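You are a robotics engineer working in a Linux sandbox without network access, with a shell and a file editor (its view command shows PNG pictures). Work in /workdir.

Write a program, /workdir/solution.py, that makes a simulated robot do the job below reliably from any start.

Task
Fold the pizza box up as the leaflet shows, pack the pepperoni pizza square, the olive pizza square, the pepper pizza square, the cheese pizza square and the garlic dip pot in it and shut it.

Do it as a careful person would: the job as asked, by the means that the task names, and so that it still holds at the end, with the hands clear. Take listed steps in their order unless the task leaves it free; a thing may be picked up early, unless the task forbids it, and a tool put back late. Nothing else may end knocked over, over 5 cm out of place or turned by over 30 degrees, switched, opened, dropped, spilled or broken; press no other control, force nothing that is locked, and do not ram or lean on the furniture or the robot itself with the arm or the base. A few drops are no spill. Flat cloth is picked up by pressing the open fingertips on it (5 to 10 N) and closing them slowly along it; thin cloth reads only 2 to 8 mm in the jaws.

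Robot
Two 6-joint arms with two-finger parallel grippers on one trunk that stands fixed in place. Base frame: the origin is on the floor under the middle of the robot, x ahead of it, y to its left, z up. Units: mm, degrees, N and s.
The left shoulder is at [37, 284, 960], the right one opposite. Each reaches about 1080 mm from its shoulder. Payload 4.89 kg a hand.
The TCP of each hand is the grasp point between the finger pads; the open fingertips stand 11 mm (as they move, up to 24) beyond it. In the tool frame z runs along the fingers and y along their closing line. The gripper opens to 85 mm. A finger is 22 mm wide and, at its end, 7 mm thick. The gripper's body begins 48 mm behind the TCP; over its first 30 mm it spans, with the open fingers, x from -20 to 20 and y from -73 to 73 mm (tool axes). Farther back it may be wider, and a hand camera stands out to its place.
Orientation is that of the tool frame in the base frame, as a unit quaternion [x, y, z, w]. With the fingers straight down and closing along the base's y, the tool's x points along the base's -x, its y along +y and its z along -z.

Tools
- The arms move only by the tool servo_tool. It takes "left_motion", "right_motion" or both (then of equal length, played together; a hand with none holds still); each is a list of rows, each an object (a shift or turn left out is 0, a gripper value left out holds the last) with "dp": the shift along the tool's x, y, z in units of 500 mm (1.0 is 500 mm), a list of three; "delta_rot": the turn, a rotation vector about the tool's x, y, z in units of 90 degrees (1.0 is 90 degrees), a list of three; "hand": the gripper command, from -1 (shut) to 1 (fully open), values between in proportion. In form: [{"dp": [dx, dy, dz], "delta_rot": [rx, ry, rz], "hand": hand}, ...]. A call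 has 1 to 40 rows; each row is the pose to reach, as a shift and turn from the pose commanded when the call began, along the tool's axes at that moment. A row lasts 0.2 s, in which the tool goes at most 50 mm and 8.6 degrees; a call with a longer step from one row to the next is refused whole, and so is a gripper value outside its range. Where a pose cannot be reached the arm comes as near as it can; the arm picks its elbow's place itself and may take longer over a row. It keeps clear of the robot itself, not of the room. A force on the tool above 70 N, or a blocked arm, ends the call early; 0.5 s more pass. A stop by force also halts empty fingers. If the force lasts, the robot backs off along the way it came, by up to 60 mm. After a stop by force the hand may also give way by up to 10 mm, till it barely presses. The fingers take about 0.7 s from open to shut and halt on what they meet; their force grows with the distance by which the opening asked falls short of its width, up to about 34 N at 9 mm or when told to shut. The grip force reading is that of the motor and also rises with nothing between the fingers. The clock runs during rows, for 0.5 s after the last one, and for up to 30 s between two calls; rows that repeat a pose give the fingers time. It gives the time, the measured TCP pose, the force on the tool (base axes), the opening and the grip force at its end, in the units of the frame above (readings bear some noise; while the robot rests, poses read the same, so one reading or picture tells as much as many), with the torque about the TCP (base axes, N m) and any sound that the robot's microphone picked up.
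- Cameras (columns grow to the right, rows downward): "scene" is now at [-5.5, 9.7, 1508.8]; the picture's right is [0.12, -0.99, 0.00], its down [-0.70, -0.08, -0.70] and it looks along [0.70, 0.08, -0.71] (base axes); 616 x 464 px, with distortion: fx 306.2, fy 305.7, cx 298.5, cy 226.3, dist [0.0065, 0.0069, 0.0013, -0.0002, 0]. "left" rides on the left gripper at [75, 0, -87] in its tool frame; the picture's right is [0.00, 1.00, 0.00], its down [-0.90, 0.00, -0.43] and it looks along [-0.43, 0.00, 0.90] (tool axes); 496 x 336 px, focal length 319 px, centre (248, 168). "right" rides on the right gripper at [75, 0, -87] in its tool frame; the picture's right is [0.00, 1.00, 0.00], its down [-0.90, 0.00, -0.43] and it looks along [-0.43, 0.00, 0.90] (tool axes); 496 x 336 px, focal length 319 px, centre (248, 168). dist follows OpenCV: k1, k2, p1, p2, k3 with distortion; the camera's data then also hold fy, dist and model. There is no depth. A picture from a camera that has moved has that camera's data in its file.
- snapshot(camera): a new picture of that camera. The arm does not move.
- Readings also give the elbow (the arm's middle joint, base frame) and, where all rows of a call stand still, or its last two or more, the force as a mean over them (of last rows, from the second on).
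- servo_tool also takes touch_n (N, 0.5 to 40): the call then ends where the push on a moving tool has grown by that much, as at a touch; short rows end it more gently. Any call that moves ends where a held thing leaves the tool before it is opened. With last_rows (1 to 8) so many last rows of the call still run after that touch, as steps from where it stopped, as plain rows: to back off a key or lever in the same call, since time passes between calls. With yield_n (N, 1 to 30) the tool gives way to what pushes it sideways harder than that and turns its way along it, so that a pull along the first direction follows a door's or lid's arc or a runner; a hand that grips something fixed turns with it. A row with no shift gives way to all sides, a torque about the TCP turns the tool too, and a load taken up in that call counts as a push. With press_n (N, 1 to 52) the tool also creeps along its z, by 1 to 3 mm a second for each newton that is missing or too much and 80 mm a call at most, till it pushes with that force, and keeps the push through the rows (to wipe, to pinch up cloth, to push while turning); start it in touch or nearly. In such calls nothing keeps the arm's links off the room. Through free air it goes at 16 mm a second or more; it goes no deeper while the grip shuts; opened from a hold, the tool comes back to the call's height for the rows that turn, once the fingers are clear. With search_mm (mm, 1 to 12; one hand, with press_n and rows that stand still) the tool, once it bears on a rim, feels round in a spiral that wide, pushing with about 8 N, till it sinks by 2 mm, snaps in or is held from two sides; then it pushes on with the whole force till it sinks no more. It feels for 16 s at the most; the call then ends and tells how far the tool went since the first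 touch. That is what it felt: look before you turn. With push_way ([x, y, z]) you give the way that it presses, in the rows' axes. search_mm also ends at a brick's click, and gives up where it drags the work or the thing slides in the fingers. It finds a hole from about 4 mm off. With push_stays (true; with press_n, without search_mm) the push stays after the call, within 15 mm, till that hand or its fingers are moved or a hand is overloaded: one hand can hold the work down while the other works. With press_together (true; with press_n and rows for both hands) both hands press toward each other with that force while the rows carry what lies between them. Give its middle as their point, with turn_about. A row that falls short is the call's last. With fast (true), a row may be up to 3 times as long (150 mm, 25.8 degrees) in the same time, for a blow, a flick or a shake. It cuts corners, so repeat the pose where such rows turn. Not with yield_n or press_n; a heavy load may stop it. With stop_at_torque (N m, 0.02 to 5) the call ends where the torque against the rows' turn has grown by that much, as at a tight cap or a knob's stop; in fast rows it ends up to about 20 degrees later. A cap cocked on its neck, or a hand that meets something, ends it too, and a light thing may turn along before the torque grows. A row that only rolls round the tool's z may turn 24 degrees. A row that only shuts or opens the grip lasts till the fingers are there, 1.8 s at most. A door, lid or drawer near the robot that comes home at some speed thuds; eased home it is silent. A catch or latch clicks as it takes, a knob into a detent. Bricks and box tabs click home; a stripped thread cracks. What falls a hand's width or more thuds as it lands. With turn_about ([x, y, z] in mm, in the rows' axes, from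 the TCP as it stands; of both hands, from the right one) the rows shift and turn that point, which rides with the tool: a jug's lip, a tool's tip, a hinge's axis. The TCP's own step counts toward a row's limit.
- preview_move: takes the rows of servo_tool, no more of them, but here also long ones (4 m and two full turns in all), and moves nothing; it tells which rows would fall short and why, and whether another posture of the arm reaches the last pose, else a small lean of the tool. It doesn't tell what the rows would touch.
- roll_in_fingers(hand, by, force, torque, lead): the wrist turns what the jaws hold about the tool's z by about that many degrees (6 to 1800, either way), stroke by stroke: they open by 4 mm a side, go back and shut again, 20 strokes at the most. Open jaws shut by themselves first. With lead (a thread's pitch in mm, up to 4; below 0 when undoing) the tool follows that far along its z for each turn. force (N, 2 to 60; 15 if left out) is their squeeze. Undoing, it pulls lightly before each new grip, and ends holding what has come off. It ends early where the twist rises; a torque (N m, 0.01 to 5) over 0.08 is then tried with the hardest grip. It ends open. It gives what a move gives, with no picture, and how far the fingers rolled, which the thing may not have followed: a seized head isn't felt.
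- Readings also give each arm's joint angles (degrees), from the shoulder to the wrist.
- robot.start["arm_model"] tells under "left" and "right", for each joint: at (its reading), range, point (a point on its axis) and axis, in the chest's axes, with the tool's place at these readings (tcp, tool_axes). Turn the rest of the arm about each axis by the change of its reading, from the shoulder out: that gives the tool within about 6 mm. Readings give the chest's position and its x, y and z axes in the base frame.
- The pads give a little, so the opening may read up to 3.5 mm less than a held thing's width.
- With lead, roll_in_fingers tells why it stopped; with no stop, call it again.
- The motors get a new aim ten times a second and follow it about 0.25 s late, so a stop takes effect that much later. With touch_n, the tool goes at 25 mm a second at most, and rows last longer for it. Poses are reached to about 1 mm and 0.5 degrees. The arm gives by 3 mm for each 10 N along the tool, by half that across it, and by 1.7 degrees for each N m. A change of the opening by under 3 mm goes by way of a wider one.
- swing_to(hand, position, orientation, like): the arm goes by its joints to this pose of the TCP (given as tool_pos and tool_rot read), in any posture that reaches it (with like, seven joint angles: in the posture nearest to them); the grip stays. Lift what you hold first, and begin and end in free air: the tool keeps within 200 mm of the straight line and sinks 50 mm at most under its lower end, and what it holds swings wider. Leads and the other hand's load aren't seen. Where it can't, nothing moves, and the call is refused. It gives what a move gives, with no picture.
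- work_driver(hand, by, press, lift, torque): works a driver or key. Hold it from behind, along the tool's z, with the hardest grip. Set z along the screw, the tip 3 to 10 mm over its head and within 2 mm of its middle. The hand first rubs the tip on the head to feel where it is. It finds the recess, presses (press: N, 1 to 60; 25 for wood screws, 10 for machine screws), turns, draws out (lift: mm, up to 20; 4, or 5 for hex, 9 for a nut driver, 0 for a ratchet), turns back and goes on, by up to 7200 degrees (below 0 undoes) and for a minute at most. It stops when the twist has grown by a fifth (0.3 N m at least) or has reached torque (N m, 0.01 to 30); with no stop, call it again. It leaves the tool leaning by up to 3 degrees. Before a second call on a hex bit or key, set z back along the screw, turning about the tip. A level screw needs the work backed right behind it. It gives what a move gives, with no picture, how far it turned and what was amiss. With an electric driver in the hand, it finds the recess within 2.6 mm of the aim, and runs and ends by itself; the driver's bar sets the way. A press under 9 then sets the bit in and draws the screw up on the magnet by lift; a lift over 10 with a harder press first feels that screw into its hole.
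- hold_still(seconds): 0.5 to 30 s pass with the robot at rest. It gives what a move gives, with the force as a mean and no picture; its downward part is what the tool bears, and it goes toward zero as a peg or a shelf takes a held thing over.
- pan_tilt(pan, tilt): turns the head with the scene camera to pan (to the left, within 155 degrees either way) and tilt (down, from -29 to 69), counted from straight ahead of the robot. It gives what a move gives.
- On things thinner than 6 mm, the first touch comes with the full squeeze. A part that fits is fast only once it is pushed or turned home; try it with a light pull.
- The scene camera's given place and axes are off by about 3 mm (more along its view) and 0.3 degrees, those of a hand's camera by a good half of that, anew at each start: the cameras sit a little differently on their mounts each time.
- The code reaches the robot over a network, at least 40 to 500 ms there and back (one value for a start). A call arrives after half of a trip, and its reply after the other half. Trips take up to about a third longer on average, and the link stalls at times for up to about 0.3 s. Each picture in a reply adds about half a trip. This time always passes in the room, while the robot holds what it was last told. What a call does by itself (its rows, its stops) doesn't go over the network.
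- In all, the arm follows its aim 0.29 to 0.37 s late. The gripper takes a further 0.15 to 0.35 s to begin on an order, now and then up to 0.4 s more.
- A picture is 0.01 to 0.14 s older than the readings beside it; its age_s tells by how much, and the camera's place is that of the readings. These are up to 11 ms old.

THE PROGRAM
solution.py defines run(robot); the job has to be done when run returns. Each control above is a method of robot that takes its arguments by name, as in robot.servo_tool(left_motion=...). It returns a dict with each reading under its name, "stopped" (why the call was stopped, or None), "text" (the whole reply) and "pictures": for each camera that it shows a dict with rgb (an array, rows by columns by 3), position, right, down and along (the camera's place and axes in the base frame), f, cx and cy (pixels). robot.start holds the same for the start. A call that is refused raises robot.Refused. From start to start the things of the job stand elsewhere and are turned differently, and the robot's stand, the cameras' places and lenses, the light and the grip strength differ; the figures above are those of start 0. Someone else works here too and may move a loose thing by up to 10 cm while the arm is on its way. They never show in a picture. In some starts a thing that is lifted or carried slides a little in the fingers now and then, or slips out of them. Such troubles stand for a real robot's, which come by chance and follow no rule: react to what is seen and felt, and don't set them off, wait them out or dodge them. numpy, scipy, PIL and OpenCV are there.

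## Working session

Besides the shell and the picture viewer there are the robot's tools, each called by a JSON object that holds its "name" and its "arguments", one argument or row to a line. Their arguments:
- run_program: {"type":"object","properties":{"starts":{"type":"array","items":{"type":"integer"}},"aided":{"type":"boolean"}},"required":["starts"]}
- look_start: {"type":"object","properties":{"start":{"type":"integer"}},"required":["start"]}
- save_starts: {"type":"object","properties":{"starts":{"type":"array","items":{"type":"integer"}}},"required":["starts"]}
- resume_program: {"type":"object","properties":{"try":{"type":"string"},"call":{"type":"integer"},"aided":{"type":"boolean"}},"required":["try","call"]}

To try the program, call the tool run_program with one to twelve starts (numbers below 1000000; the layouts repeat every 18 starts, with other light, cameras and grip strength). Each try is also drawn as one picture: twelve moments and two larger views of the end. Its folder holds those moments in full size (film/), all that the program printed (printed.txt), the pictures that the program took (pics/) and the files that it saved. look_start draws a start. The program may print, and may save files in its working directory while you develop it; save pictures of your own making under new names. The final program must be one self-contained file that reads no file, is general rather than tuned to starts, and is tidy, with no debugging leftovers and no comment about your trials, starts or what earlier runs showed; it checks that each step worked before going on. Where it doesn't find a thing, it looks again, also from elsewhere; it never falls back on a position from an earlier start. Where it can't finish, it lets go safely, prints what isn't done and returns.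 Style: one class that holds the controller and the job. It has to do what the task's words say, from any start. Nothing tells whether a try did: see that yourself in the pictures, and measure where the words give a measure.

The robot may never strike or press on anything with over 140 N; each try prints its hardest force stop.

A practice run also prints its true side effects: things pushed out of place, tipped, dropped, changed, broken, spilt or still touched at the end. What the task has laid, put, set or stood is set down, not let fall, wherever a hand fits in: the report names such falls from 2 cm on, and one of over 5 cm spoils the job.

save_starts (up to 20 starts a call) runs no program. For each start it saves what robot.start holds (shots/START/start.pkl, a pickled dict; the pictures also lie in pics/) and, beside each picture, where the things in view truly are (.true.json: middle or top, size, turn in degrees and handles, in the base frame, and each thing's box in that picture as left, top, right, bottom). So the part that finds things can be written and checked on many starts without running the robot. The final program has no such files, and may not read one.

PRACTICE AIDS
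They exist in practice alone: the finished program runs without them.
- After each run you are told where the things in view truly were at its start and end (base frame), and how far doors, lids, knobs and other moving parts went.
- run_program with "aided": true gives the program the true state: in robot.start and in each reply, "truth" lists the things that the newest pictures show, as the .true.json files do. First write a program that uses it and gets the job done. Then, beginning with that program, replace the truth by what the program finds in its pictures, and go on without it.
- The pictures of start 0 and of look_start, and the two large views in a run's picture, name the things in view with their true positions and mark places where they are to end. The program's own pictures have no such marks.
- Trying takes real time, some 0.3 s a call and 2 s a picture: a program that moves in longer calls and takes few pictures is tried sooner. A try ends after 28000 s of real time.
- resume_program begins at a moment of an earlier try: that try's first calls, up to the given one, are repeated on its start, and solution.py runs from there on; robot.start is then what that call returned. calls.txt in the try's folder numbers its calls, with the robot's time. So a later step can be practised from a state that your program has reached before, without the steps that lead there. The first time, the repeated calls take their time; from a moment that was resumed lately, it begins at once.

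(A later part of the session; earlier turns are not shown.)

```bash
cd /workdir && sed -n 1,420p final.py
```

```text
"""Fold a pizza box up from its flat blank, pack it and shut it.

Box frame: the origin lies on the table under the middle of the box's floor, u runs across the
blank away from the robot, v along it (front wall at v < 0, lid at v > 0) and z up.
A pose is (TCP position, tool axes, opening of the jaws or None). Units: mm, degrees, N.
"""
import re
from collections import namedtuple
from functools import partial

import cv2
import numpy as np
from scipy.ndimage import gaussian_filter1d
from scipy.spatial.transform import Rotation

U, V, UP = np.eye(3)
HANDS = ("left", "right")
CAMERAS = ("scene", *HANDS)
ARM_BASE = {"left": np.array([60, 420, 960.0]), "right": np.array([60, -420, 960.0])}
REACH = 800                                   # longest span asked of upper arm and forearm
CAMERA_PLACE = np.array([75, 0, -87.0])       # hand camera, in the tool frame
CAMERA_AXIS = np.array([-0.43, 0, 0.903])
USUAL_TABLE_HEIGHT = 740.0                    # where the measurement of the height begins
CARD_TONE = np.array([1, -1.35, 0.35], np.float32)    # mix of log colours that ignores shadows

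POT = "garlic dip pot"
SLOTS = {"pepperoni pizza square": (51, 49), "olive pizza square": (-51, 49),
         "pepper pizza square": (51, -47), "cheese pizza square": (-51, -47), POT: (0, 1)}

Food = namedtuple("Food", "name top heading")         # middle of its top, heading of its short side


def sin(degrees):
    return np.sin(np.radians(degrees))


def cos(degrees):
    return np.cos(np.radians(degrees))


def unit(vector):
    return np.asarray(vector, float) / np.linalg.norm(vector, axis=-1, keepdims=True)


def rot(axis, degrees):
    return Rotation.from_rotvec(unit(axis) * degrees, degrees=True).as_matrix()


def turn_between(first, second):
    """Rotation vector, in degrees and in the first frame, that leads to the second frame."""
    return Rotation.from_matrix(first.T @ second).as_rotvec(degrees=True)


def heading(axes):
    return np.degrees(np.arctan2(axes[1, 0], axes[0, 0]))


def frame(z, y):
    """Tool axes with the fingers along z, closing along y."""
    return np.stack([np.cross(y, z), y, z], axis=1).astype(float)


def lean(along=0, roll=0, across=0):
    """Tool axes in the box frame: fingers down and rolled, then tipped toward +v and toward -u."""
    return rot(U, along) @ rot(V, across) @ frame(-UP, V) @ rot(UP, roll)


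def tip_length(opening):
    """How far the fingertips stand beyond the TCP."""
    return 24 - 58 * (0.996 - np.sqrt(1 - ((opening / 2 - 5.2) / 58) ** 2))


def panel_way(angle):
    """Direction (inward, up) of a panel that is folded up by this angle."""
    return np.array([-cos(angle), sin(angle)])


def rectangle(half_u, half_v):
    return np.array([(half_u, half_v), (-half_u, half_v), (-half_u, -half_v), (half_u, -half_v)], float)


class PizzaBoxJob:
    """Controller, eyes and job steps. A check that fails raises RuntimeError."""

    def __init__(self, robot):
        self.robot = robot
        self.now = robot.start
        self.aim = {hand: self.pose(hand) for hand in HANDS}
        self.heard = ""
        self.holder = None                    # the hand that presses the box onto the table
        self.origin = np.array([0, 0, USUAL_TABLE_HEIGHT])
        self.axes = np.eye(3)
        self.box_seen = False
        self.panels = self.blank()
        self.bent = dict.fromkeys(self.panels, 0.0)
        self.table_edge = None                # a point on the table's front edge
        self.table_axes = None
        self.tray = None                      # middle and axes
        self.mounts = {camera: np.zeros(6) for camera in CAMERAS}     # measured shift and turn of each camera
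        self.carrying = False                 # the right hand holds food

    @staticmethod
    def blank():
        """The panels as they lie flat. Name: (parent, point on the crease, its axis, outline)."""
        def both_sides(*half):
            return list(half) + [(-u, v) for u, v in reversed(half)]

        panels = {
            "floor": (None, (0, 0), U, rectangle(96.5, 101.5)),
            "front": ("floor", (0, -101.5), -U, both_sides((96, -101.5), (96, -149.5))),
            "top": ("front", (0, -149.5), -U, both_sides((94, -149.5), (94, -156.3))),
            "inner": ("top", (0, -156.3), -U, both_sides(
                (93.4, -156.3), (90.4, -202.2), (69, -202.2), (69, -205), (36, -205), (36, -202.2))),
            "back": ("floor", (0, 101.5), U, both_sides((96, 101.5), (96, 149.5))),
            "lid": ("back", (0, 149.5), U, both_sides((93, 149.5), (93, 343.8))),
            "flap": ("lid", (0, 342.4), U, both_sides((86.8, 342.4), (75.8, 382.3))),
        }
        side = np.array([(96.5, -100), (144, -100), (144, 96), (96.5, 96)])
        ear = np.array([(99, 98), (142.2, 98), (142.2, 137), (132, 155.7), (99, 155.7)])
        wing = np.array([(93, 153), (117, 172.3), (131.7, 198.5), (131.7, 320.7), (93, 335.7)])
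        for su in (-1, 1):
            panels["side", su] = ("floor", (su * 96.5, 0), -su * V, side * (su, 1))
            panels["wing", su] = ("lid", (su * 92, 0), -su * V, wing * (su, 1))
            for sv in (-1, 1):
                panels["ear", su, sv] = (("side", su), (0, sv * 98 - 2), sv * U, ear * (su, sv) - (0, 2))
        return panels

    @staticmethod
    def check(condition, trouble):
        if not condition:
            raise RuntimeError(trouble)

    # ------------------------------------------------------------------ readings and frames

    def pose(self, hand):
        return np.array(self.now[hand + "_tool_pos"]), Rotation.from_quat(self.now[hand + "_tool_rot"]).as_matrix()

    def force(self, hand):
        """Force on the tool, in the box frame."""
        return self.axes.T @ self.now[hand + "_contact_force"]

    def opening(self, hand):
        return self.now[hand + "_width"]

    def tip(self, hand):
        """The point between the fingertips, in the box frame."""
        place, tool = self.pose(hand)
        return self.in_box(place + tip_length(self.opening(hand)) * tool[:, 2])

    def in_box(self, points):
        return (points - self.origin) @ self.axes

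    def in_base(self, points):
        return self.origin + np.asarray(points, float) @ self.axes.T

    def at(self, tip, tool, opening=0):
        """The pose for a fingertip point and tool axes that are given in the box frame."""
        tool = self.axes @ tool
        return self.in_base(tip) - tip_length(opening) * tool[:, 2], tool, opening

    def shifted(self, hand, shift=(0, 0, 0), opening=None):
        """The commanded pose, moved by a shift that is given in the box frame."""
        return self.aim[hand][0] + self.axes @ shift, self.aim[hand][1], opening

    @staticmethod
    def wrist(hand, place, tool):
        """For a pose: the span of the arm, and the tool's axes were the last joint at zero."""
        joint = place - 242.1 * tool[:, 2] - ARM_BASE[hand]
        offset = np.sign(ARM_BASE[hand][1]) * np.arcsin(133.3 / np.hypot(*joint[:2]))
        swing = np.arctan2(joint[1], joint[0]) + offset
        normal = np.array([-np.sin(swing), np.cos(swing), 0])
        link = unit(np.cross(tool[:, 2], normal))
        span = np.linalg.norm(np.cross(joint - 100 * link, normal))
        return span, frame(tool[:, 2], np.cross(link, tool[:, 2]))

    def span(self, hand, pose):
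        return self.wrist(hand, *pose[:2])[0]

    def reaching(self, hand, points, tool, offset):
        """The tool's axes, leaned as far as it takes to bring a point of the tool to all the points."""
        axis = np.cross(points[0] - ARM_BASE[hand], UP)
        for angle in range(0, 50, 3):
            leaned = rot(axis, angle) @ tool
            if all(self.span(hand, (point - leaned @ offset, leaned)) < REACH for point in points):
                break
        return leaned

    # ------------------------------------------------------------------ motion

    def rows(self, hand, poses, step=45, turn=8, start=None):
        """Rows that lead in straight lines through the poses."""
        place, tool = (start or self.aim[hand])[:2]
        rows = []
        for goal, goal_tool, opening in poses:
            twist = turn_between(tool, goal_tool)
            count = int(np.ceil(max(1, np.linalg.norm(goal - place) / step, np.linalg.norm(twist) / turn)))
            for part in np.arange(1, count + 1) / count:
                partway = Rotation.from_rotvec(twist * part, degrees=True).as_matrix()
                rows.append((place + (goal - place) * part, tool @ partway, opening))
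            place, tool = goal, goal_tool
        return rows

    def route(self, hand, poses):
        """Rows through free air that roll the tool the way round which the last joint allows."""
        place, tool = self.aim[hand]
        rows = []
        for goal, goal_tool, opening in poses:
            zero, goal_zero = self.wrist(hand, place, tool)[1], self.wrist(hand, goal, goal_tool)[1]
            roll, goal_roll = heading(zero.T @ tool), heading(goal_zero.T @ goal_tool)
            twist = turn_between(zero, goal_zero)
            turning = np.linalg.norm(twist + (goal_roll - roll) * UP)
            count = int(np.ceil(max(1, np.linalg.norm(goal - place) / 45, turning / 8)))
            for part in np.arange(1, count + 1) / count:
                partway = zero @ Rotation.from_rotvec(twist * part, degrees=True).as_matrix()
                rows.append((place + (goal - place) * part, partway @ rot(UP, roll + (goal_roll - roll) * part), opening))
            place, tool = goal, goal_tool
        return rows

    def play(self, motions, **options):
        """Play a list of poses for each hand named. Tells whether the move ended at a touch."""
        while any(motions.values()):
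            motions = {hand: self.rows(hand, poses, 48, 8.4) for hand, poses in motions.items()}
            length = max(len(rows) for rows in motions.values())
            motions = {hand: rows + rows[-1:] * (length - len(rows)) for hand, rows in motions.items()}
            self.send({hand: rows[:40] for hand, rows in motions.items()}, options)
            stopped, done = self.now["stopped"], 40
            if stopped and "as was asked" in stopped:
                return True
            if stopped:
                self.check("held thing left" in stopped, stopped)
                done = min(int(re.search(r"row (\d+)", stopped).group(1)), length - 1)
            self.check("out of reach" not in self.now["text"], "a pose is out of reach")
            motions = {hand: rows[done:] for hand, rows in motions.items()}
        return False

    def send(self, motions, options):
        """Make one call of servo_tool and keep track of the commanded poses."""
        arguments = dict(options)
        for hand, rows in motions.items():
            place, tool = self.aim[hand]
            arguments[hand + "_motion"] = [
                {"dp": list(tool.T @ (goal - place) / 500), "delta_rot": list(turn_between(tool, goal_tool) / 90),
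                 **({} if opening is None else {"hand": float(np.clip(opening / 42.5 - 1, -1, 1))})}
                for goal, goal_tool, opening in rows]
        self.now = self.robot.servo_tool(**arguments)
        self.heard += " ".join(re.findall(r"heard:.*", self.now["text"]))
        stopped = self.now["stopped"] or ""
        for hand, rows in motions.items():
            goal, goal_tool, _ = rows[-1]
            place, tool = self.pose(hand)
            force = np.array(self.now[hand + "_contact_force"])
            if "the measured one" in stopped or "out of reach" in self.now["text"]:
                self.aim[hand] = place, tool
            elif stopped or "press_n" in options:
                give = tool @ (tool.T @ force * (0.15, 0.15, 0.3))
                self.aim[hand] = place - give, goal_tool if np.linalg.norm(turn_between(tool, goal_tool)) < 1.7 else tool
            elif np.linalg.norm(force) < 2 and not options:
                error = place - goal
                self.aim[hand] = goal + error * (1 if np.linalg.norm(error) > 3 else 0.5), goal_tool
            else:
                self.aim[hand] = goal, goal_tool

    def move(self, hand, poses, step=45, turn=8, **options):
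        return self.play({hand: self.rows(hand, poses, step, turn)}, **options)

    def travel(self, hand, *poses):
        self.play({hand: self.route(hand, poses)})

    def feel(self, hand, pose, newtons):
        """Move slowly toward a pose. Tells whether something was touched on the way."""
        return self.move(hand, [pose], step=4, touch_n=newtons)

    def press(self, hand, newtons, way=-UP, shift=(0, 0, 0), rows=7):
        """Push along a way of the box frame, and keep the push up after the call."""
        pose = self.shifted(hand, shift)
        self.play({hand: [pose] * rows}, press_n=newtons, push_stays=True, push_way=list(pose[1].T @ self.axes @ way))

    def rise(self, hand, height, opening=None):
        """Go straight up until the fingertips are that high over the table."""
        rest = max(20, height - self.tip(hand)[2])
        self.move(hand, [self.shifted(hand, 20 * UP, opening), self.shifted(hand, rest * UP, opening)], step=30)
        self.aim[hand] = self.pose(hand)

    # ------------------------------------------------------------------ pictures

    def picture(self, camera):
        picture = dict(self.robot.snapshot(camera=camera)["pictures"][camera])
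        picture["log"] = np.log(cv2.GaussianBlur(picture["rgb"].astype(np.float32), (0, 0), 0.7) + 4)
        picture["axes"] = np.stack([picture["right"], picture["down"], picture["along"]], axis=1)
        picture["camera"] = camera
        self.remount(picture, self.mounts[camera])
        return picture

    @staticmethod
    def remount(picture, change):
        """Shift and turn a picture's camera along its own axes."""
        picture["position"] = picture["position"] + picture["axes"] @ change[:3]
        picture["axes"] = picture["axes"] @ Rotation.from_rotvec(change[3:]).as_matrix()

    @staticmethod
    def pixels(picture, points):
        seen = (points - picture["position"]) @ picture["axes"]
        x, y = np.moveaxis(seen[..., :2] / np.maximum(seen[..., 2:], 10), -1, 0)
        k1, k2, p1, p2, _ = picture.get("dist", np.zeros(5))
        r2 = x * x + y * y
        gain = 1 + k1 * r2 + k2 * r2 * r2
        x, y = x * gain + 2 * p1 * x * y + p2 * (r2 + 2 * x * x), y * gain + p1 * (r2 + 2 * y * y) + 2 * p2 * x * y
        focal = picture["f"], picture.get("fy", picture["f"])
        return np.stack([x, y], axis=-1) * focal + (picture["cx"] - 0.5, picture["cy"] - 0.5)

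    def colours(self, picture, points):
        """Log colours at a two-dimensional array of points; zero outside the picture."""
        return cv2.remap(picture["log"], self.pixels(picture, points).astype(np.float32), None, cv2.INTER_LINEAR)

    @staticmethod
    def grid(middle, half_u, half_v, pitch, axes=np.eye(3)):
        """Points of a level grid; rows run along u, columns along v."""
        u, v = (np.arange(-round(half / pitch), round(half / pitch) + 1) * pitch for half in (half_u, half_v))
        return middle + u[:, None, None] * axes[:, 0] + v[None, :, None] * axes[:, 1]

    @staticmethod
    def filled(polygons, half, pitch):
        """Cover of the cells of a square grid by polygons that are given from its middle."""
        cells = round(half / pitch)
        mask = np.zeros((3 * (2 * cells + 1),) * 2, np.uint8)
        for polygon in polygons:
            corners = (polygon[:, 1::-1] / pitch + cells) * 3 + 1
            cv2.fillPoly(mask, [np.round(corners * 16).astype(np.int32)], 255, shift=4)
        return cv2.resize(mask, None, fx=1 / 3, fy=1 / 3, interpolation=cv2.INTER_AREA).astype(np.float32) / 255

    @staticmethod
    def match(evidence, stencil, headings):
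        """For each cell the best score and heading. A stencil gives the areas that should be high and low."""
        scores = []
        for angle in headings:
            high, low = stencil(angle)
            kernel = high / high.sum() - low / low.sum()
            scores.append(cv2.filter2D(evidence.astype(np.float32), -1, kernel, borderType=cv2.BORDER_CONSTANT))
        return np.max(scores, axis=0), np.asarray(headings)[np.argmax(scores, axis=0)]

    def table_map(self, scene):
        """The table's plane from above: points, and card tone and brightness compared with the bare table."""
        points = self.grid(np.array([750, 150, self.origin[2]]), 500, 750, 5)
        colours = self.colours(scene, points)
        tone, light = colours @ CARD_TONE, colours[..., 1]
        bright = light > np.percentile(light, 85)
        return points, tone - np.percentile(tone[bright], 40), light - np.median(light[bright])

    # ------------------------------------------------------------------ finding the box

    def shape(self):
        """The panels as they are folded now. Name: (corners in the box frame, normal, lies flat)."""
        placed, shape = {None: (np.eye(3), 1.5 * UP, True)}, {}
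        for name, (parent, crease, axis, outline) in self.panels.items():
            turn, shift, flat = placed[parent]
            fold, crease = rot(axis, self.bent[name]), np.array([*crease, 0])
            turn, shift, flat = turn @ fold, shift + turn @ (crease - fold @ crease), flat and not self.bent[name]
            placed[name] = turn, shift, flat
            shape[name] = np.array(outline) @ turn[:, :2].T + shift, turn[:, 2], flat
        return shape

    def search_box(self, scene):
        """Match the box's silhouette over the whole table. Takes the best place, unless the known one does as well."""
        points, tone, light = self.table_map(scene)
        evidence = np.clip(tone / 0.045 - 1, -1, 1) * ((light > -1.7) & (abs(tone - 0.05) < 0.17))
        outlines = [corners for corners, _, _ in self.shape().values()]

        def stencil(angle):
            eye = scene["position"] - self.origin
            turned = [corners @ rot(UP, angle).T for corners in outlines]
            inside = self.filled([eye + (c - eye) * eye[2] / (eye[2] - c[:, 2:]) for c in turned], 650 if self.bent["back"] else 430, 5)
            return inside, cv2.dilate(inside, np.ones((11, 11))) - inside

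        yaw = heading(self.axes)
        for _ in range(2):
            score, angle = self.match(evidence, stencil, yaw + np.arange(-36, 37, 3) * (1 if self.box_seen else 2))
            best = np.unravel_index(score.argmax(), score.shape)
            near = (np.linalg.norm(points - self.origin, axis=-1) < 9) & (abs(angle - yaw) < 4)
            if self.box_seen and score[near].max(initial=0) > 0.88 * score[best]:
                break
            if score[best] > 0.6:
                self.origin, self.axes, yaw, self.box_seen = points[best], rot(UP, angle[best]), angle[best], True
        return score[best] > 0.6

    def find_edges(self, picture, leeway):
        """Points on the box's silhouette, their outward normals, how far out the edge is seen, and weights."""
        shape = self.shape()
        firm = ("front", "top", ("side", -1), ("side", 1)) if self.bent["inner"] > 80 else ()
        cover = np.zeros(picture["log"].shape[:2], np.uint8)
        points, normals, thickness = [], [], []
        for name, (corners, normal, flat) in shape.items():
            corners = self.in_base(corners)
            cv2.fillPoly(cover, [np.clip(self.pixels(picture, corners), -9999, 9999).round().astype(np.int32)], 1)
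            for start, end in zip(corners, np.roll(corners, 1, axis=0)) if flat or name in firm else ():
                along = np.arange(4, np.linalg.norm(end - start) - 3.9, 4)
                out = unit(np.cross(end - start, start - picture["position"]))
                out *= np.sign(out @ (start - corners.mean(axis=0)))
                points += [start + unit(end - start) * distance for distance in along]
                normals += [out] * len(along)
                thickness += [1.5 * abs(out @ self.axes @ normal)] * len(along)
        points, normals, thickness = np.array(points), np.array(normals), np.array(thickness)
        pitch = np.maximum((points - picture["position"]) @ picture["along"], 100) / picture["f"]
        beyond = self.pixels(picture, points + normals * (4 + 1.5 * pitch[:, None])).astype(np.float32)
        free = cv2.remap(cover, beyond[None], None, cv2.INTER_NEAREST, borderValue=1)[0] == 0
        if free.sum() < 10:
            return points[:0], normals[:0], pitch[:0], pitch[:0]
        points, normals, thickness, pitch = points[free], normals[free], thickness[free], pitch[free]

        pixel = np.median(pitch)
        reach = int(2 * leeway / pixel) + 1
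        across = np.arange(-reach - 8, reach + 9) * pixel / 2
        colours = self.colours(picture, points[:, None] + normals[:, None] * across[:, None])
        cardness = colours @ CARD_TONE - 0.04 * colours[..., 1]
        drop = -gaussian_filter1d(cardness, 3, axis=1, order=1)[:, 8:-8] * 7.5
        peak, each = drop.argmax(axis=1), np.arange(len(points))
        dimmest = np.minimum(colours[each, peak + 2, 1], colours[each, peak + 14, 1])
        good = ((drop[each, peak] > 0.035) & (drop[each, peak] < 0.22) & (peak > 0) & (peak < 2 * reach)
                & (dimmest > np.percentile(picture["log"][..., 1], 95) - 1.5))
        offsets = across[peak + 8] - thickness
        return points[good], normals[good], offsets[good], 1 / (0.5 + 0.5 * pitch[good])
```

```bash
cd /workdir && sed -n 420,800p final.py
```

```text
        return points[good], normals[good], offsets[good], 1 / (0.5 + 0.5 * pitch[good])

    def find_feet(self, picture, leeway):
        """Like find_edges, for the lines inside the box where the dim walls meet the bright floor."""
        lines = [((su * 95, -86), (su * 95, 88), -su * U) for su in (-1, 1)] + [((-88, -93), (88, -93), V)]
        lines += [((su * 44, 94.5), (su * 88, 94.5), -V) for su in (-1, 1)]
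        points, inward = [], []
        for start, end, way in lines:
            count = int(np.linalg.norm(np.subtract(end, start)) / 3)
            points += list(np.linspace((*start, 3), (*end, 3), count))
            inward += [way] * count
        points, inward = np.array(points), np.array(inward)
        sight = self.in_box(picture["position"]) - points
        pitch = np.linalg.norm(sight, axis=1) / picture["f"]
        at_rim = points + sight * 48 / sight[:, 2:]
        seen = (np.sum((at_rim - points) * inward, axis=1) > 3.5 * pitch) & (abs(at_rim[:, :2]).max(axis=1) < 93)
        points, inward, sight = self.in_base(points), inward @ self.axes.T, unit(sight) @ self.axes.T
        for hand in set(HANDS) - {picture["camera"]}:
            place, tool = self.pose(hand)
            for back, radius in ((-10, 25), (30, 45), (70, 65), (130, 65), (190, 65), (250, 90)):
                seen &= np.linalg.norm(np.cross(place - back * tool[:, 2] - points, sight), axis=1) > radius
        if seen.sum() < 10:
            return points[:0], points[:0], pitch[:0], pitch[:0]
        points, inward, sight, pitch = points[seen], inward[seen], sight[seen], pitch[seen]

        pixel = np.median(pitch)
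        reach = int(2 * leeway / pixel) + 1
        across = np.arange(-reach - 8, reach + 9) * pixel / 2
        light = self.colours(picture, points[:, None] + inward[:, None] * across[:, None])[..., 1]
        rise = gaussian_filter1d(np.exp(light - light.max(axis=1, keepdims=True)), 1.5, axis=1, order=1)[:, 8:-8] * 6
        peak, each = rise.argmax(axis=1), np.arange(len(points))
        good = ((rise[each, peak] > 0.12) & (peak > 0) & (peak < 2 * reach)
                & (light.min(axis=1) > np.percentile(picture["log"][..., 1], 95) - 2.6))
        return points[good], inward[good], across[peak + 8][good], 1 / (0.5 + 0.5 * pitch[good])

    def fit_box(self, pictures, height=False, mounts=False):
        """Fit the box's place to its edges, if asked also the table's height and the cameras' mounts.

        Tells how firmly the edges fix the place.
        """
        find = self.find_feet if self.bent["back"] else self.find_edges
        mount_scatter = np.repeat([1.2, 0.002, 0.6, 0.001, 0.6, 0.001], 3)
        pull = np.r_[0.05, 0.05, 0.05, 0.05, mount_scatter ** -2]
        for leeway in (14, 8, 5):
            effects, offsets, weights = [], [], []
            for picture in pictures:
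                points, normals, offset, weight = find(picture, leeway)
                effect = np.zeros((len(points), 22))
                effect[:, :3] = normals * (1, 1, height)
                effect[:, 3] = np.cross(points - self.origin, normals)[:, 2] / 100
                first = 4 + 6 * CAMERAS.index(picture["camera"])
                effect[:, first:first + 3] = -normals @ picture["axes"] * mounts
                effect[:, first + 3:first + 6] = np.cross(normals, points - picture["position"]) @ picture["axes"] * mounts
                effects.append(effect), offsets.append(offset), weights.append(weight)
            effect, offsets, weights = map(np.concatenate, (effects, offsets, weights))
            so_far = np.concatenate([np.zeros(4), *self.mounts.values()]) * mounts
            change = np.zeros(22)
            for spread in (8, 4, 2, 1.2, 1.2):
                trusted = effect.T * weights ** 2 / (1 + (weights * (offsets - effect @ change) / spread) ** 2) ** 2
                change = np.linalg.solve(trusted @ effect + np.diag(pull), trusted @ offsets - pull * so_far)
            self.origin = self.origin + change[:3]
            self.axes = rot(UP, np.degrees(change[3] / 100)) @ self.axes
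            for camera, mount in zip(CAMERAS, change[4:].reshape(3, 6)):
                self.mounts[camera] = self.mounts[camera] + mount
                for picture in pictures:
                    self.remount(picture, mount * (picture["camera"] == camera))
        return np.linalg.eigvalsh(trusted[[0, 1, 3]] @ effect[:, [0, 1, 3]])[0]

    def view_pose(self, hand, point, tool, distance):
        """The pose from which the hand's camera looks at a point of the base frame."""
        sight = CAMERA_PLACE + distance * CAMERA_AXIS
        tool = self.reaching(hand, [point], tool, sight)
        return point - tool @ sight, tool, 85

    def view_box(self, hand, roll, farther=0):
        """Rows that bring a hand's camera over its own end of the blank, or straight over the folded box."""
        if self.bent["back"]:
            spot, distance, tool = (0, 0, 0), 340, lean(-25, -90) if hand == "left" else lean(25, 90)
        elif hand == "left":
            spot, distance, tool = (0, 250, 0), 330, lean(0, roll)
        else:
            spot, distance, tool = (0, -140, 0), 310, lean(0, roll)
        return self.route(hand, [self.view_pose(hand, self.in_base(spot), self.axes @ tool, distance + farther)])

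    def locate(self, **rolls):
        """Measure the box's place with the head camera and those of the hands named, each at the given roll."""
        for farther in (0, 0, 60, 120):
            before = self.origin
            self.play({hand: self.view_box(hand, roll, farther) for hand, roll in rolls.items()})
            pictures = [self.picture(camera) for camera in ("scene", *rolls)]
            self.search_box(pictures[0])
            if self.fit_box(pictures) > 3 and np.linalg.norm(self.origin - before) < 40:
                return pictures
        self.check(False, "the box is not seen well enough")

    # ------------------------------------------------------------------ the table and the tray

    def find_table_edge(self, scene):
        """The long step from light to dark between the blank and the robot."""
        best = 0
        for angle in heading(self.axes) + np.arange(-60, 50, 0.75):
            axes = rot(UP, angle)
            points = self.grid(self.origin - 170 * axes[:, 0], 220, 380, 4, axes)[:, ::3]
            light = self.colours(scene, points)[..., 1]
            step = np.clip(light[6:] - light[:-6], -0.3, 1.5).mean(axis=1) ** 2 + np.clip(light[4:-2] - light[2:-4], 0, 1).mean(axis=1)
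            if step.max() > best:
                best, row, found = step.max(), step.argmax(), (axes, points, light)
        self.table_axes, points, light = found
        clear = light[row + 6] - light[row] > 0.7
        self.check(clear.sum() > 15, "the table's edge is not found")
        profile = np.median(np.exp(light[row:row + 10, clear] - light[row + 9, clear]), axis=1)
        inward = 4 * np.interp(0.8, np.maximum.accumulate(profile), np.arange(10))
        self.table_edge = points[row].mean(axis=0) + inward * self.table_axes[:, 0]

    def find_tray(self, scene):
        """The dark rectangle on the table, beside the box."""
        points, _, light = self.table_map(scene)

        def stencil(angle):
            inner, rim, outer = (self.filled([rectangle(145 + grown, 95 + grown) @ rot(UP, angle)[:2, :2].T], 200, 5)
                                 for grown in (-16, 0, 14))
            return rim - inner, outer - rim

        score, angle = self.match(np.clip(-light / 0.9, 0, 1), stencil, np.arange(-90, 90, 3))
        depth, beside = ((points - self.table_edge) @ self.table_axes[:, axis] for axis in (0, 1))
        score *= (depth > 60) & (depth < 520) & (beside < -150) & (beside > -650)
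        best = np.unravel_index(score.argmax(), score.shape)
        self.check(score[best] > 0.35, "the tray is not found")
        self.tray = points[best], rot(UP, angle[best])

    def tone_map(self, picture, middle, half, height):
        """A level patch that high over the table: points, tone, and where there is light enough to tell."""
        points = self.grid(middle * (1, 1, 0) + (self.origin[2] + height) * UP, half, half, 1.5)
        colours = self.colours(picture, points)
        return points, colours @ CARD_TONE, colours[..., 1] > np.percentile(picture["log"][..., 1], 95) - 2.6

    def find_squares(self, picture, middle, half, raised):
        """Pizza squares by their rim of sauce."""
        def rim(angle):
            inner, cheese, sauce = (self.filled([rectangle(26 - inset, 33 - inset) @ rot(UP, angle)[:2, :2].T], 48, 1.5)
                                    for inset in (8, 4.2, 1.2))
            return sauce - cheese, cheese - inner

        points, tone, lit = self.tone_map(picture, middle, half, 20.5 + raised)
        ridges = np.clip(cv2.morphologyEx(tone, cv2.MORPH_TOPHAT, np.ones((7, 7))) / 0.3, 0, 1)
        score, angle = self.match(ridges * lit, rim, np.arange(-90, 90, 3))
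        squares = []
        while score.max() > 0.27:
            best = np.unravel_index(score.argmax(), score.shape)
            squares.append(Food(self.topping(picture, points[best], angle[best]) + " pizza square", points[best], angle[best]))
            score[np.linalg.norm(points - points[best], axis=-1) < 45] = 0
        return squares

    def topping(self, picture, middle, angle):
        """What lies on a square's cheese: red discs, green rings, dark rings or nothing."""
        colours = self.colours(picture, self.grid(middle, 19, 26, 1, rot(UP, angle)))
        tone = colours @ CARD_TONE
        dark, green = (cv2.morphologyEx(layer, cv2.MORPH_BLACKHAT, np.ones((7, 7))).mean() for layer in (colours[..., 0], tone))
        if np.mean(tone - np.percentile(tone, 25) > 0.3) > 0.15:
            return "pepperoni"
        return "cheese" if dark < 0.075 else "pepper" if green > 0.26 * dark else "olive"

    def find_pot(self, picture, middle, half, raised):
        """The dip pot by its green lid."""
        circle = np.stack([cos(np.arange(360)), sin(np.arange(360))], axis=1)
        lid, outer = (self.filled([radius * circle], 36, 1.5) for radius in (24.5, 30))
        points, tone, lit = self.tone_map(picture, middle, half, 23.5 + raised)
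        green = np.clip((np.median(picture["log"] @ CARD_TONE) - tone) / 0.25, 0, 1) * lit
        score, _ = self.match(cv2.morphologyEx(green, cv2.MORPH_CLOSE, np.ones((5, 5))), lambda _: (lid, outer - lid), [0])
        return [Food(POT, points.reshape(-1, 3)[score.argmax()], None)] if score.max() > 0.4 else []

    def find_food(self, picture, middle, half, raised=0):
        """The food that is seen within that distance of a point, lying on the table or raised above it."""
        return self.find_squares(picture, middle, half, raised) + self.find_pot(picture, middle, half, raised)

    def rest_pose(self, hand):
        """A pose beside the head camera's view of the table."""
        return ARM_BASE[hand] + (430, 0, 130), lean(), 85

    def survey(self):
        """Find the blank, the table's edge and the tray with the head camera."""
        for pan in (None, 10, 35, -15):
            if pan is not None:
                self.play({hand: self.route(hand, [self.rest_pose(hand)]) for hand in HANDS})
                self.robot.pan_tilt(pan=pan, tilt=45)
            scene = self.picture("scene")
            if self.search_box(scene) and self.fit_box([scene], height=True) > 2:
                self.find_table_edge(scene)
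                self.find_tray(scene)
                return scene
        self.check(False, "the blank is not found")

    def look_round(self):
        """Find the things, and measure the cameras' mounts from views of the blank at two rolls of each hand."""
        overview = self.survey()
        scene_mount = self.mounts["scene"]
        pictures = self.locate(left=0, right=0)
        origin = self.origin
        pictures += self.locate(left=90, right=-90)
        self.check(np.linalg.norm(self.origin - origin) < 8, "the blank moved between two looks")
        self.fit_box(pictures, mounts=True)
        self.remount(overview, self.mounts["scene"] - scene_mount)
        self.find_table_edge(overview)
        self.find_tray(overview)

    # ------------------------------------------------------------------ placing and holding the box

    def place_by_edge(self, depth, gap):
        """The place that far in from the table's edge whose distance from the tray along the edge is the gap."""
        middle, axes = self.tray
        corners = middle + rectangle(145, 95) @ axes[:, :2].T
        rim = np.concatenate([np.linspace(a, b, 20) for a, b in zip(corners, np.roll(corners, 1, axis=0))])
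        u, v, _ = ((rim - self.table_edge) @ self.table_axes).T
        clearance = np.clip(abs(u - depth) - 160, 0, 120) / 2
        return (self.table_edge + self.table_axes @ (depth, np.max(v - clearance) + gap, 0)) * (1, 1, 0) + self.origin * UP

    def work_place(self):
        """Middle and axes for the box: along the table's edge, or turned to the robot once the lid is up."""
        if not self.bent["back"]:
            return self.place_by_edge(114, 246), self.table_axes
        axes = rot(UP, 8)
        extent = 100 * abs(self.table_axes[:, 0] @ axes).sum()
        return self.place_by_edge(extent + 8, extent + 58), axes

    def well_placed(self, slack=1.0):
        """Whether the box is at its work place. It has nothing to be moved by until its near side stands."""
        origin, axes = self.work_place()
        u, v, _ = (self.origin - origin) @ axes / slack
        return not self.bent["side", -1] or (abs(u) < 8 and -10 < v < 20 and abs(heading(axes.T @ self.axes)) < 3 * slack)

    def carry(self):
        """Slide the box to its work place by its near side."""
        def grip(height, opening):
            slope = self.bent["side", -1]
            return self.at((-96.5 - height * cos(slope), 0, height), lean(0, 90, slope - 90), opening)

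        self.travel("left", grip(120, 44), grip(64, 44))
        self.check(not self.feel("left", grip(27, 44), 3), "the fingers met the box")
        self.move("left", [grip(27, opening) for opening in (30, 15, 0, 0, 0, 0)])
        self.check(1.5 < self.opening("left") < 8, "the side is not in the fingers")
        self.origin, self.axes = self.work_place()
        self.move("left", [grip(28, 0)], step=14, turn=3)
        self.move("left", [grip(28, opening) for opening in (15, 30, 40, 40)])
        self.rise("left", 110)

    def arrange(self):
        """Move the box until it lies where both hands can work on it."""
        self.travel("right", self.rest_pose("right"))
        for _ in range(4):
            self.locate(left=90)
            if self.well_placed():
                return
            self.carry()
        self.check(False, "the box does not slide into place")

    def hold(self, hand, spot, tool, look=True, **rolls):
        """Have a hand press the box's floor down, and measure the box with the other, whose roll is given."""
        def holding():
            return self.force(hand)[2] > 15 and np.linalg.norm(self.tip(hand)[:2] - spot) < 16 and self.well_placed(2)

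        if self.holder == hand and holding():
            return self.locate(**rolls) if look else None
        for _ in range(3):
            self.release()
            if not self.well_placed(2):
                self.arrange()
            leaned = self.axes.T @ self.reaching(hand, [self.in_base((*spot, 110))], self.axes @ tool, tip_length(0) * UP)
            self.play({other: self.view_box(other, roll) for other, roll in rolls.items()})
            self.travel(hand, self.at((*spot, 110), leaned), self.at((*spot, 60), leaned))
            self.holder = hand
            if self.feel(hand, self.at((*spot, -8), leaned), 5) and self.tip(hand)[2] < 14:
                self.press(hand, 31, shift=1.5 * unit(self.in_box(ARM_BASE[hand]) * (1, 1, 0)))
            self.locate(**rolls)
            if holding():
                return
        self.check(False, "the box cannot be held down")

    def release(self):
        if self.holder:
            self.rise(self.holder, 120)
        self.holder = None

    # ------------------------------------------------------------------ lifting flat panels

    def pad_pose(self, edge, inward, camera, depth, height):
        """Jaws half open, with the outer finger's pad that far inward of an edge and the camera toward a side."""
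        across = inward * cos(5) + UP * sin(5)
        tool = frame(inward * sin(5) - UP * cos(5), across)
        if tool[:, 0] @ camera < 0:
            tool = tool @ rot(UP, 180)
        return self.at(edge + inward * depth + UP * height + across * 25, tool, 50)

    def engage(self, hand, edge, inward, camera, depth, newtons, approach=False):
        """Set the outer finger on the table and push its pad against the edge. Tells how far inward that is."""
        pose = partial(self.pad_pose, edge, inward, camera, depth - 8)
        if approach:
            self.travel(hand, pose(75), pose(28))
        else:
            self.move(hand, [pose(7)])
        self.check(self.feel(hand, pose(-8), 3), "no table beside the edge")
        self.check(self.tip(hand)[2] < (5.3 if approach else 12), "something lies beside the edge")
        self.press(hand, newtons, inward, 5 * inward + max(-0.7, 1.2 - self.tip(hand)[2]) * UP, rows=9)
        return (self.tip(hand) - edge) @ inward - self.opening(hand) / 2

    @staticmethod
    def preload(angle, push):
        """How far to aim beyond a panel's edge (inward, up) to push along the panel and to bend its crease."""
        return (5 * min(1, angle / 18) * panel_way(angle + 90) - push * panel_way(angle)) / (3.2, 2.2)

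    def scoop(self, hand, edge, inward, camera, length, angle):
        """Lift a panel by the friction of a pad on its edge and let it spring back. Tells where the edge was."""
        plane = np.stack([inward, UP], axis=1)
        rim = lambda a: length * panel_way(a) + 1.5 * panel_way(a - 90)
        depth = 0
        for attempt in range(6):
            depth = self.engage(hand, edge, inward, camera, depth, 16, approach=attempt == 0)
            self.check(abs(depth) < 14, "the edge is not where it was seen")
            start = rim(0) + self.preload(0, -self.force(hand) @ inward)
            self.move(hand, [self.shifted(hand, plane @ (rim(a) + self.preload(a, 18 + attempt) - start))
                             for a in np.r_[0, 0, np.linspace(0, angle, int(angle / 3.8) + 1)]])
            held = self.force(hand) @ plane @ panel_way(angle) > 3
            self.move(hand, [self.shifted(hand, plane @ step) for step in ((-10, 2), (length * (cos(angle) - 1) - 18, -4))])
            self.aim[hand] = self.pose(hand)
            if held:
                return depth
        self.check(False, "the edge slips off the finger")

    # ------------------------------------------------------------------ the steps of the leaflet

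    def fold_side(self, su):
        """Fold a side far past upright, so that it springs back to stand."""
        spot = (0, -15) if su > 0 else (-18, -55)
        self.hold("right", spot, lean(33, -90), left=90)
        edge, inward, hand, first, over = np.array([su * 144.5, spot[1] + 43, 0]), -su * U, "left", 38, 148
        plane = np.stack([inward, UP], axis=1)
        depth = self.scoop(hand, edge, inward, V, 48, first)
        depth = self.engage(hand, edge, inward, V, depth, 11)
        self.check(abs(depth) < 16, "the side's edge is not felt")
        rest = 0.6 * (first - 13)
        rim = lambda a: 48 * panel_way(a) + 1.5 * panel_way(a - 90)
        tip = lambda a: rim(a) - (rim(rest)[1] + 0.9) * panel_way(max(a, 85))
        path = lambda a: tip(a) + self.preload(a, np.interp(a, (15, 40, 70), (9, 5, 0)))
        start = tip(rest) + self.preload(0, -self.force(hand) @ inward)
        self.move(hand, [self.shifted(hand, plane @ (path(a) - start))
                         for a in np.r_[np.linspace(rest, 50, 7), np.linspace(50, over, 11)[1:]]])
        goal = self.pad_pose(edge, inward, V, depth + tip(over)[0] - tip(rest)[0], 1.5 + tip(over)[1])[0]
        self.move(hand, [self.shifted(hand, 1.15 * (goal - self.pose(hand)[0]) @ self.axes)] * 15)
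        resisted = np.linalg.norm(self.force(hand)) > 4
        way_back = [path(a) - path(over) for a in np.linspace(over, 0.55 * over, 5)[1:]]
        way_back += [way_back[-1] + step for step in ((-8, 10), (-12, 50))]
        self.move(hand, [self.shifted(hand, plane @ step) for step in way_back])
        self.aim[hand] = self.pose(hand)
        self.check(resisted, "the side slipped off the finger")
        self.bent.update({("side", su): 84, ("ear", su, 1): -10, ("ear", su, -1): -10})

    def fold_ear(self, su, sv):
        """Sweep an ear inward and pinch it flat against its side; it springs back square."""
        if sv > 0:
            self.hold("right", (0, -15), lean(33, -90), look=su < 0, left=90)
            hand, tool = "left", lean(0, 90)
        else:
            self.hold("left", (0, 45), lean(-20, 90), look=su > 0, right=-90)
            hand = "right"
            tools = [lean(tilt, -90) for tilt in range(0, 41, 4)]
            tool = next((t for t in tools if self.span(hand, self.at((su * 141, -138, 70), t)) < REACH), tools[-1])

        def finger(u, v, opening, z=12):
            return self.at((su * (u + opening / 2), sv * v, z), tool, opening)

        self.travel(hand, finger(138, 138, 6, 75))
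        self.move(hand, [finger(142, 134, 8)])
        self.move(hand, [finger(100, 137, 42), finger(78, 130, 42), finger(70, 112, 42)], step=18)
        resisted = np.linalg.norm(self.force(hand)) > 1.2
        self.move(hand, [finger(66, 92, 42), finger(62, 78, 42), finger(71, 74, 42)] + [finger(85, 74, 14)] * 8, step=18)
        self.move(hand, [finger(69, 74, 46)] * 3 + [finger(62, 85, 46), finger(66, 122, 46, 16), finger(66, 122, 46, 80)], step=25)
        self.bent["ear", su, sv] = 90

    def roll_front(self):
        """Raise the front wall, turn its inner wall down over the ears and press the tabs into their slots."""
        self.hold("left", (0, 45), lean(-20, 90), right=-90)
        hand = "right"
```

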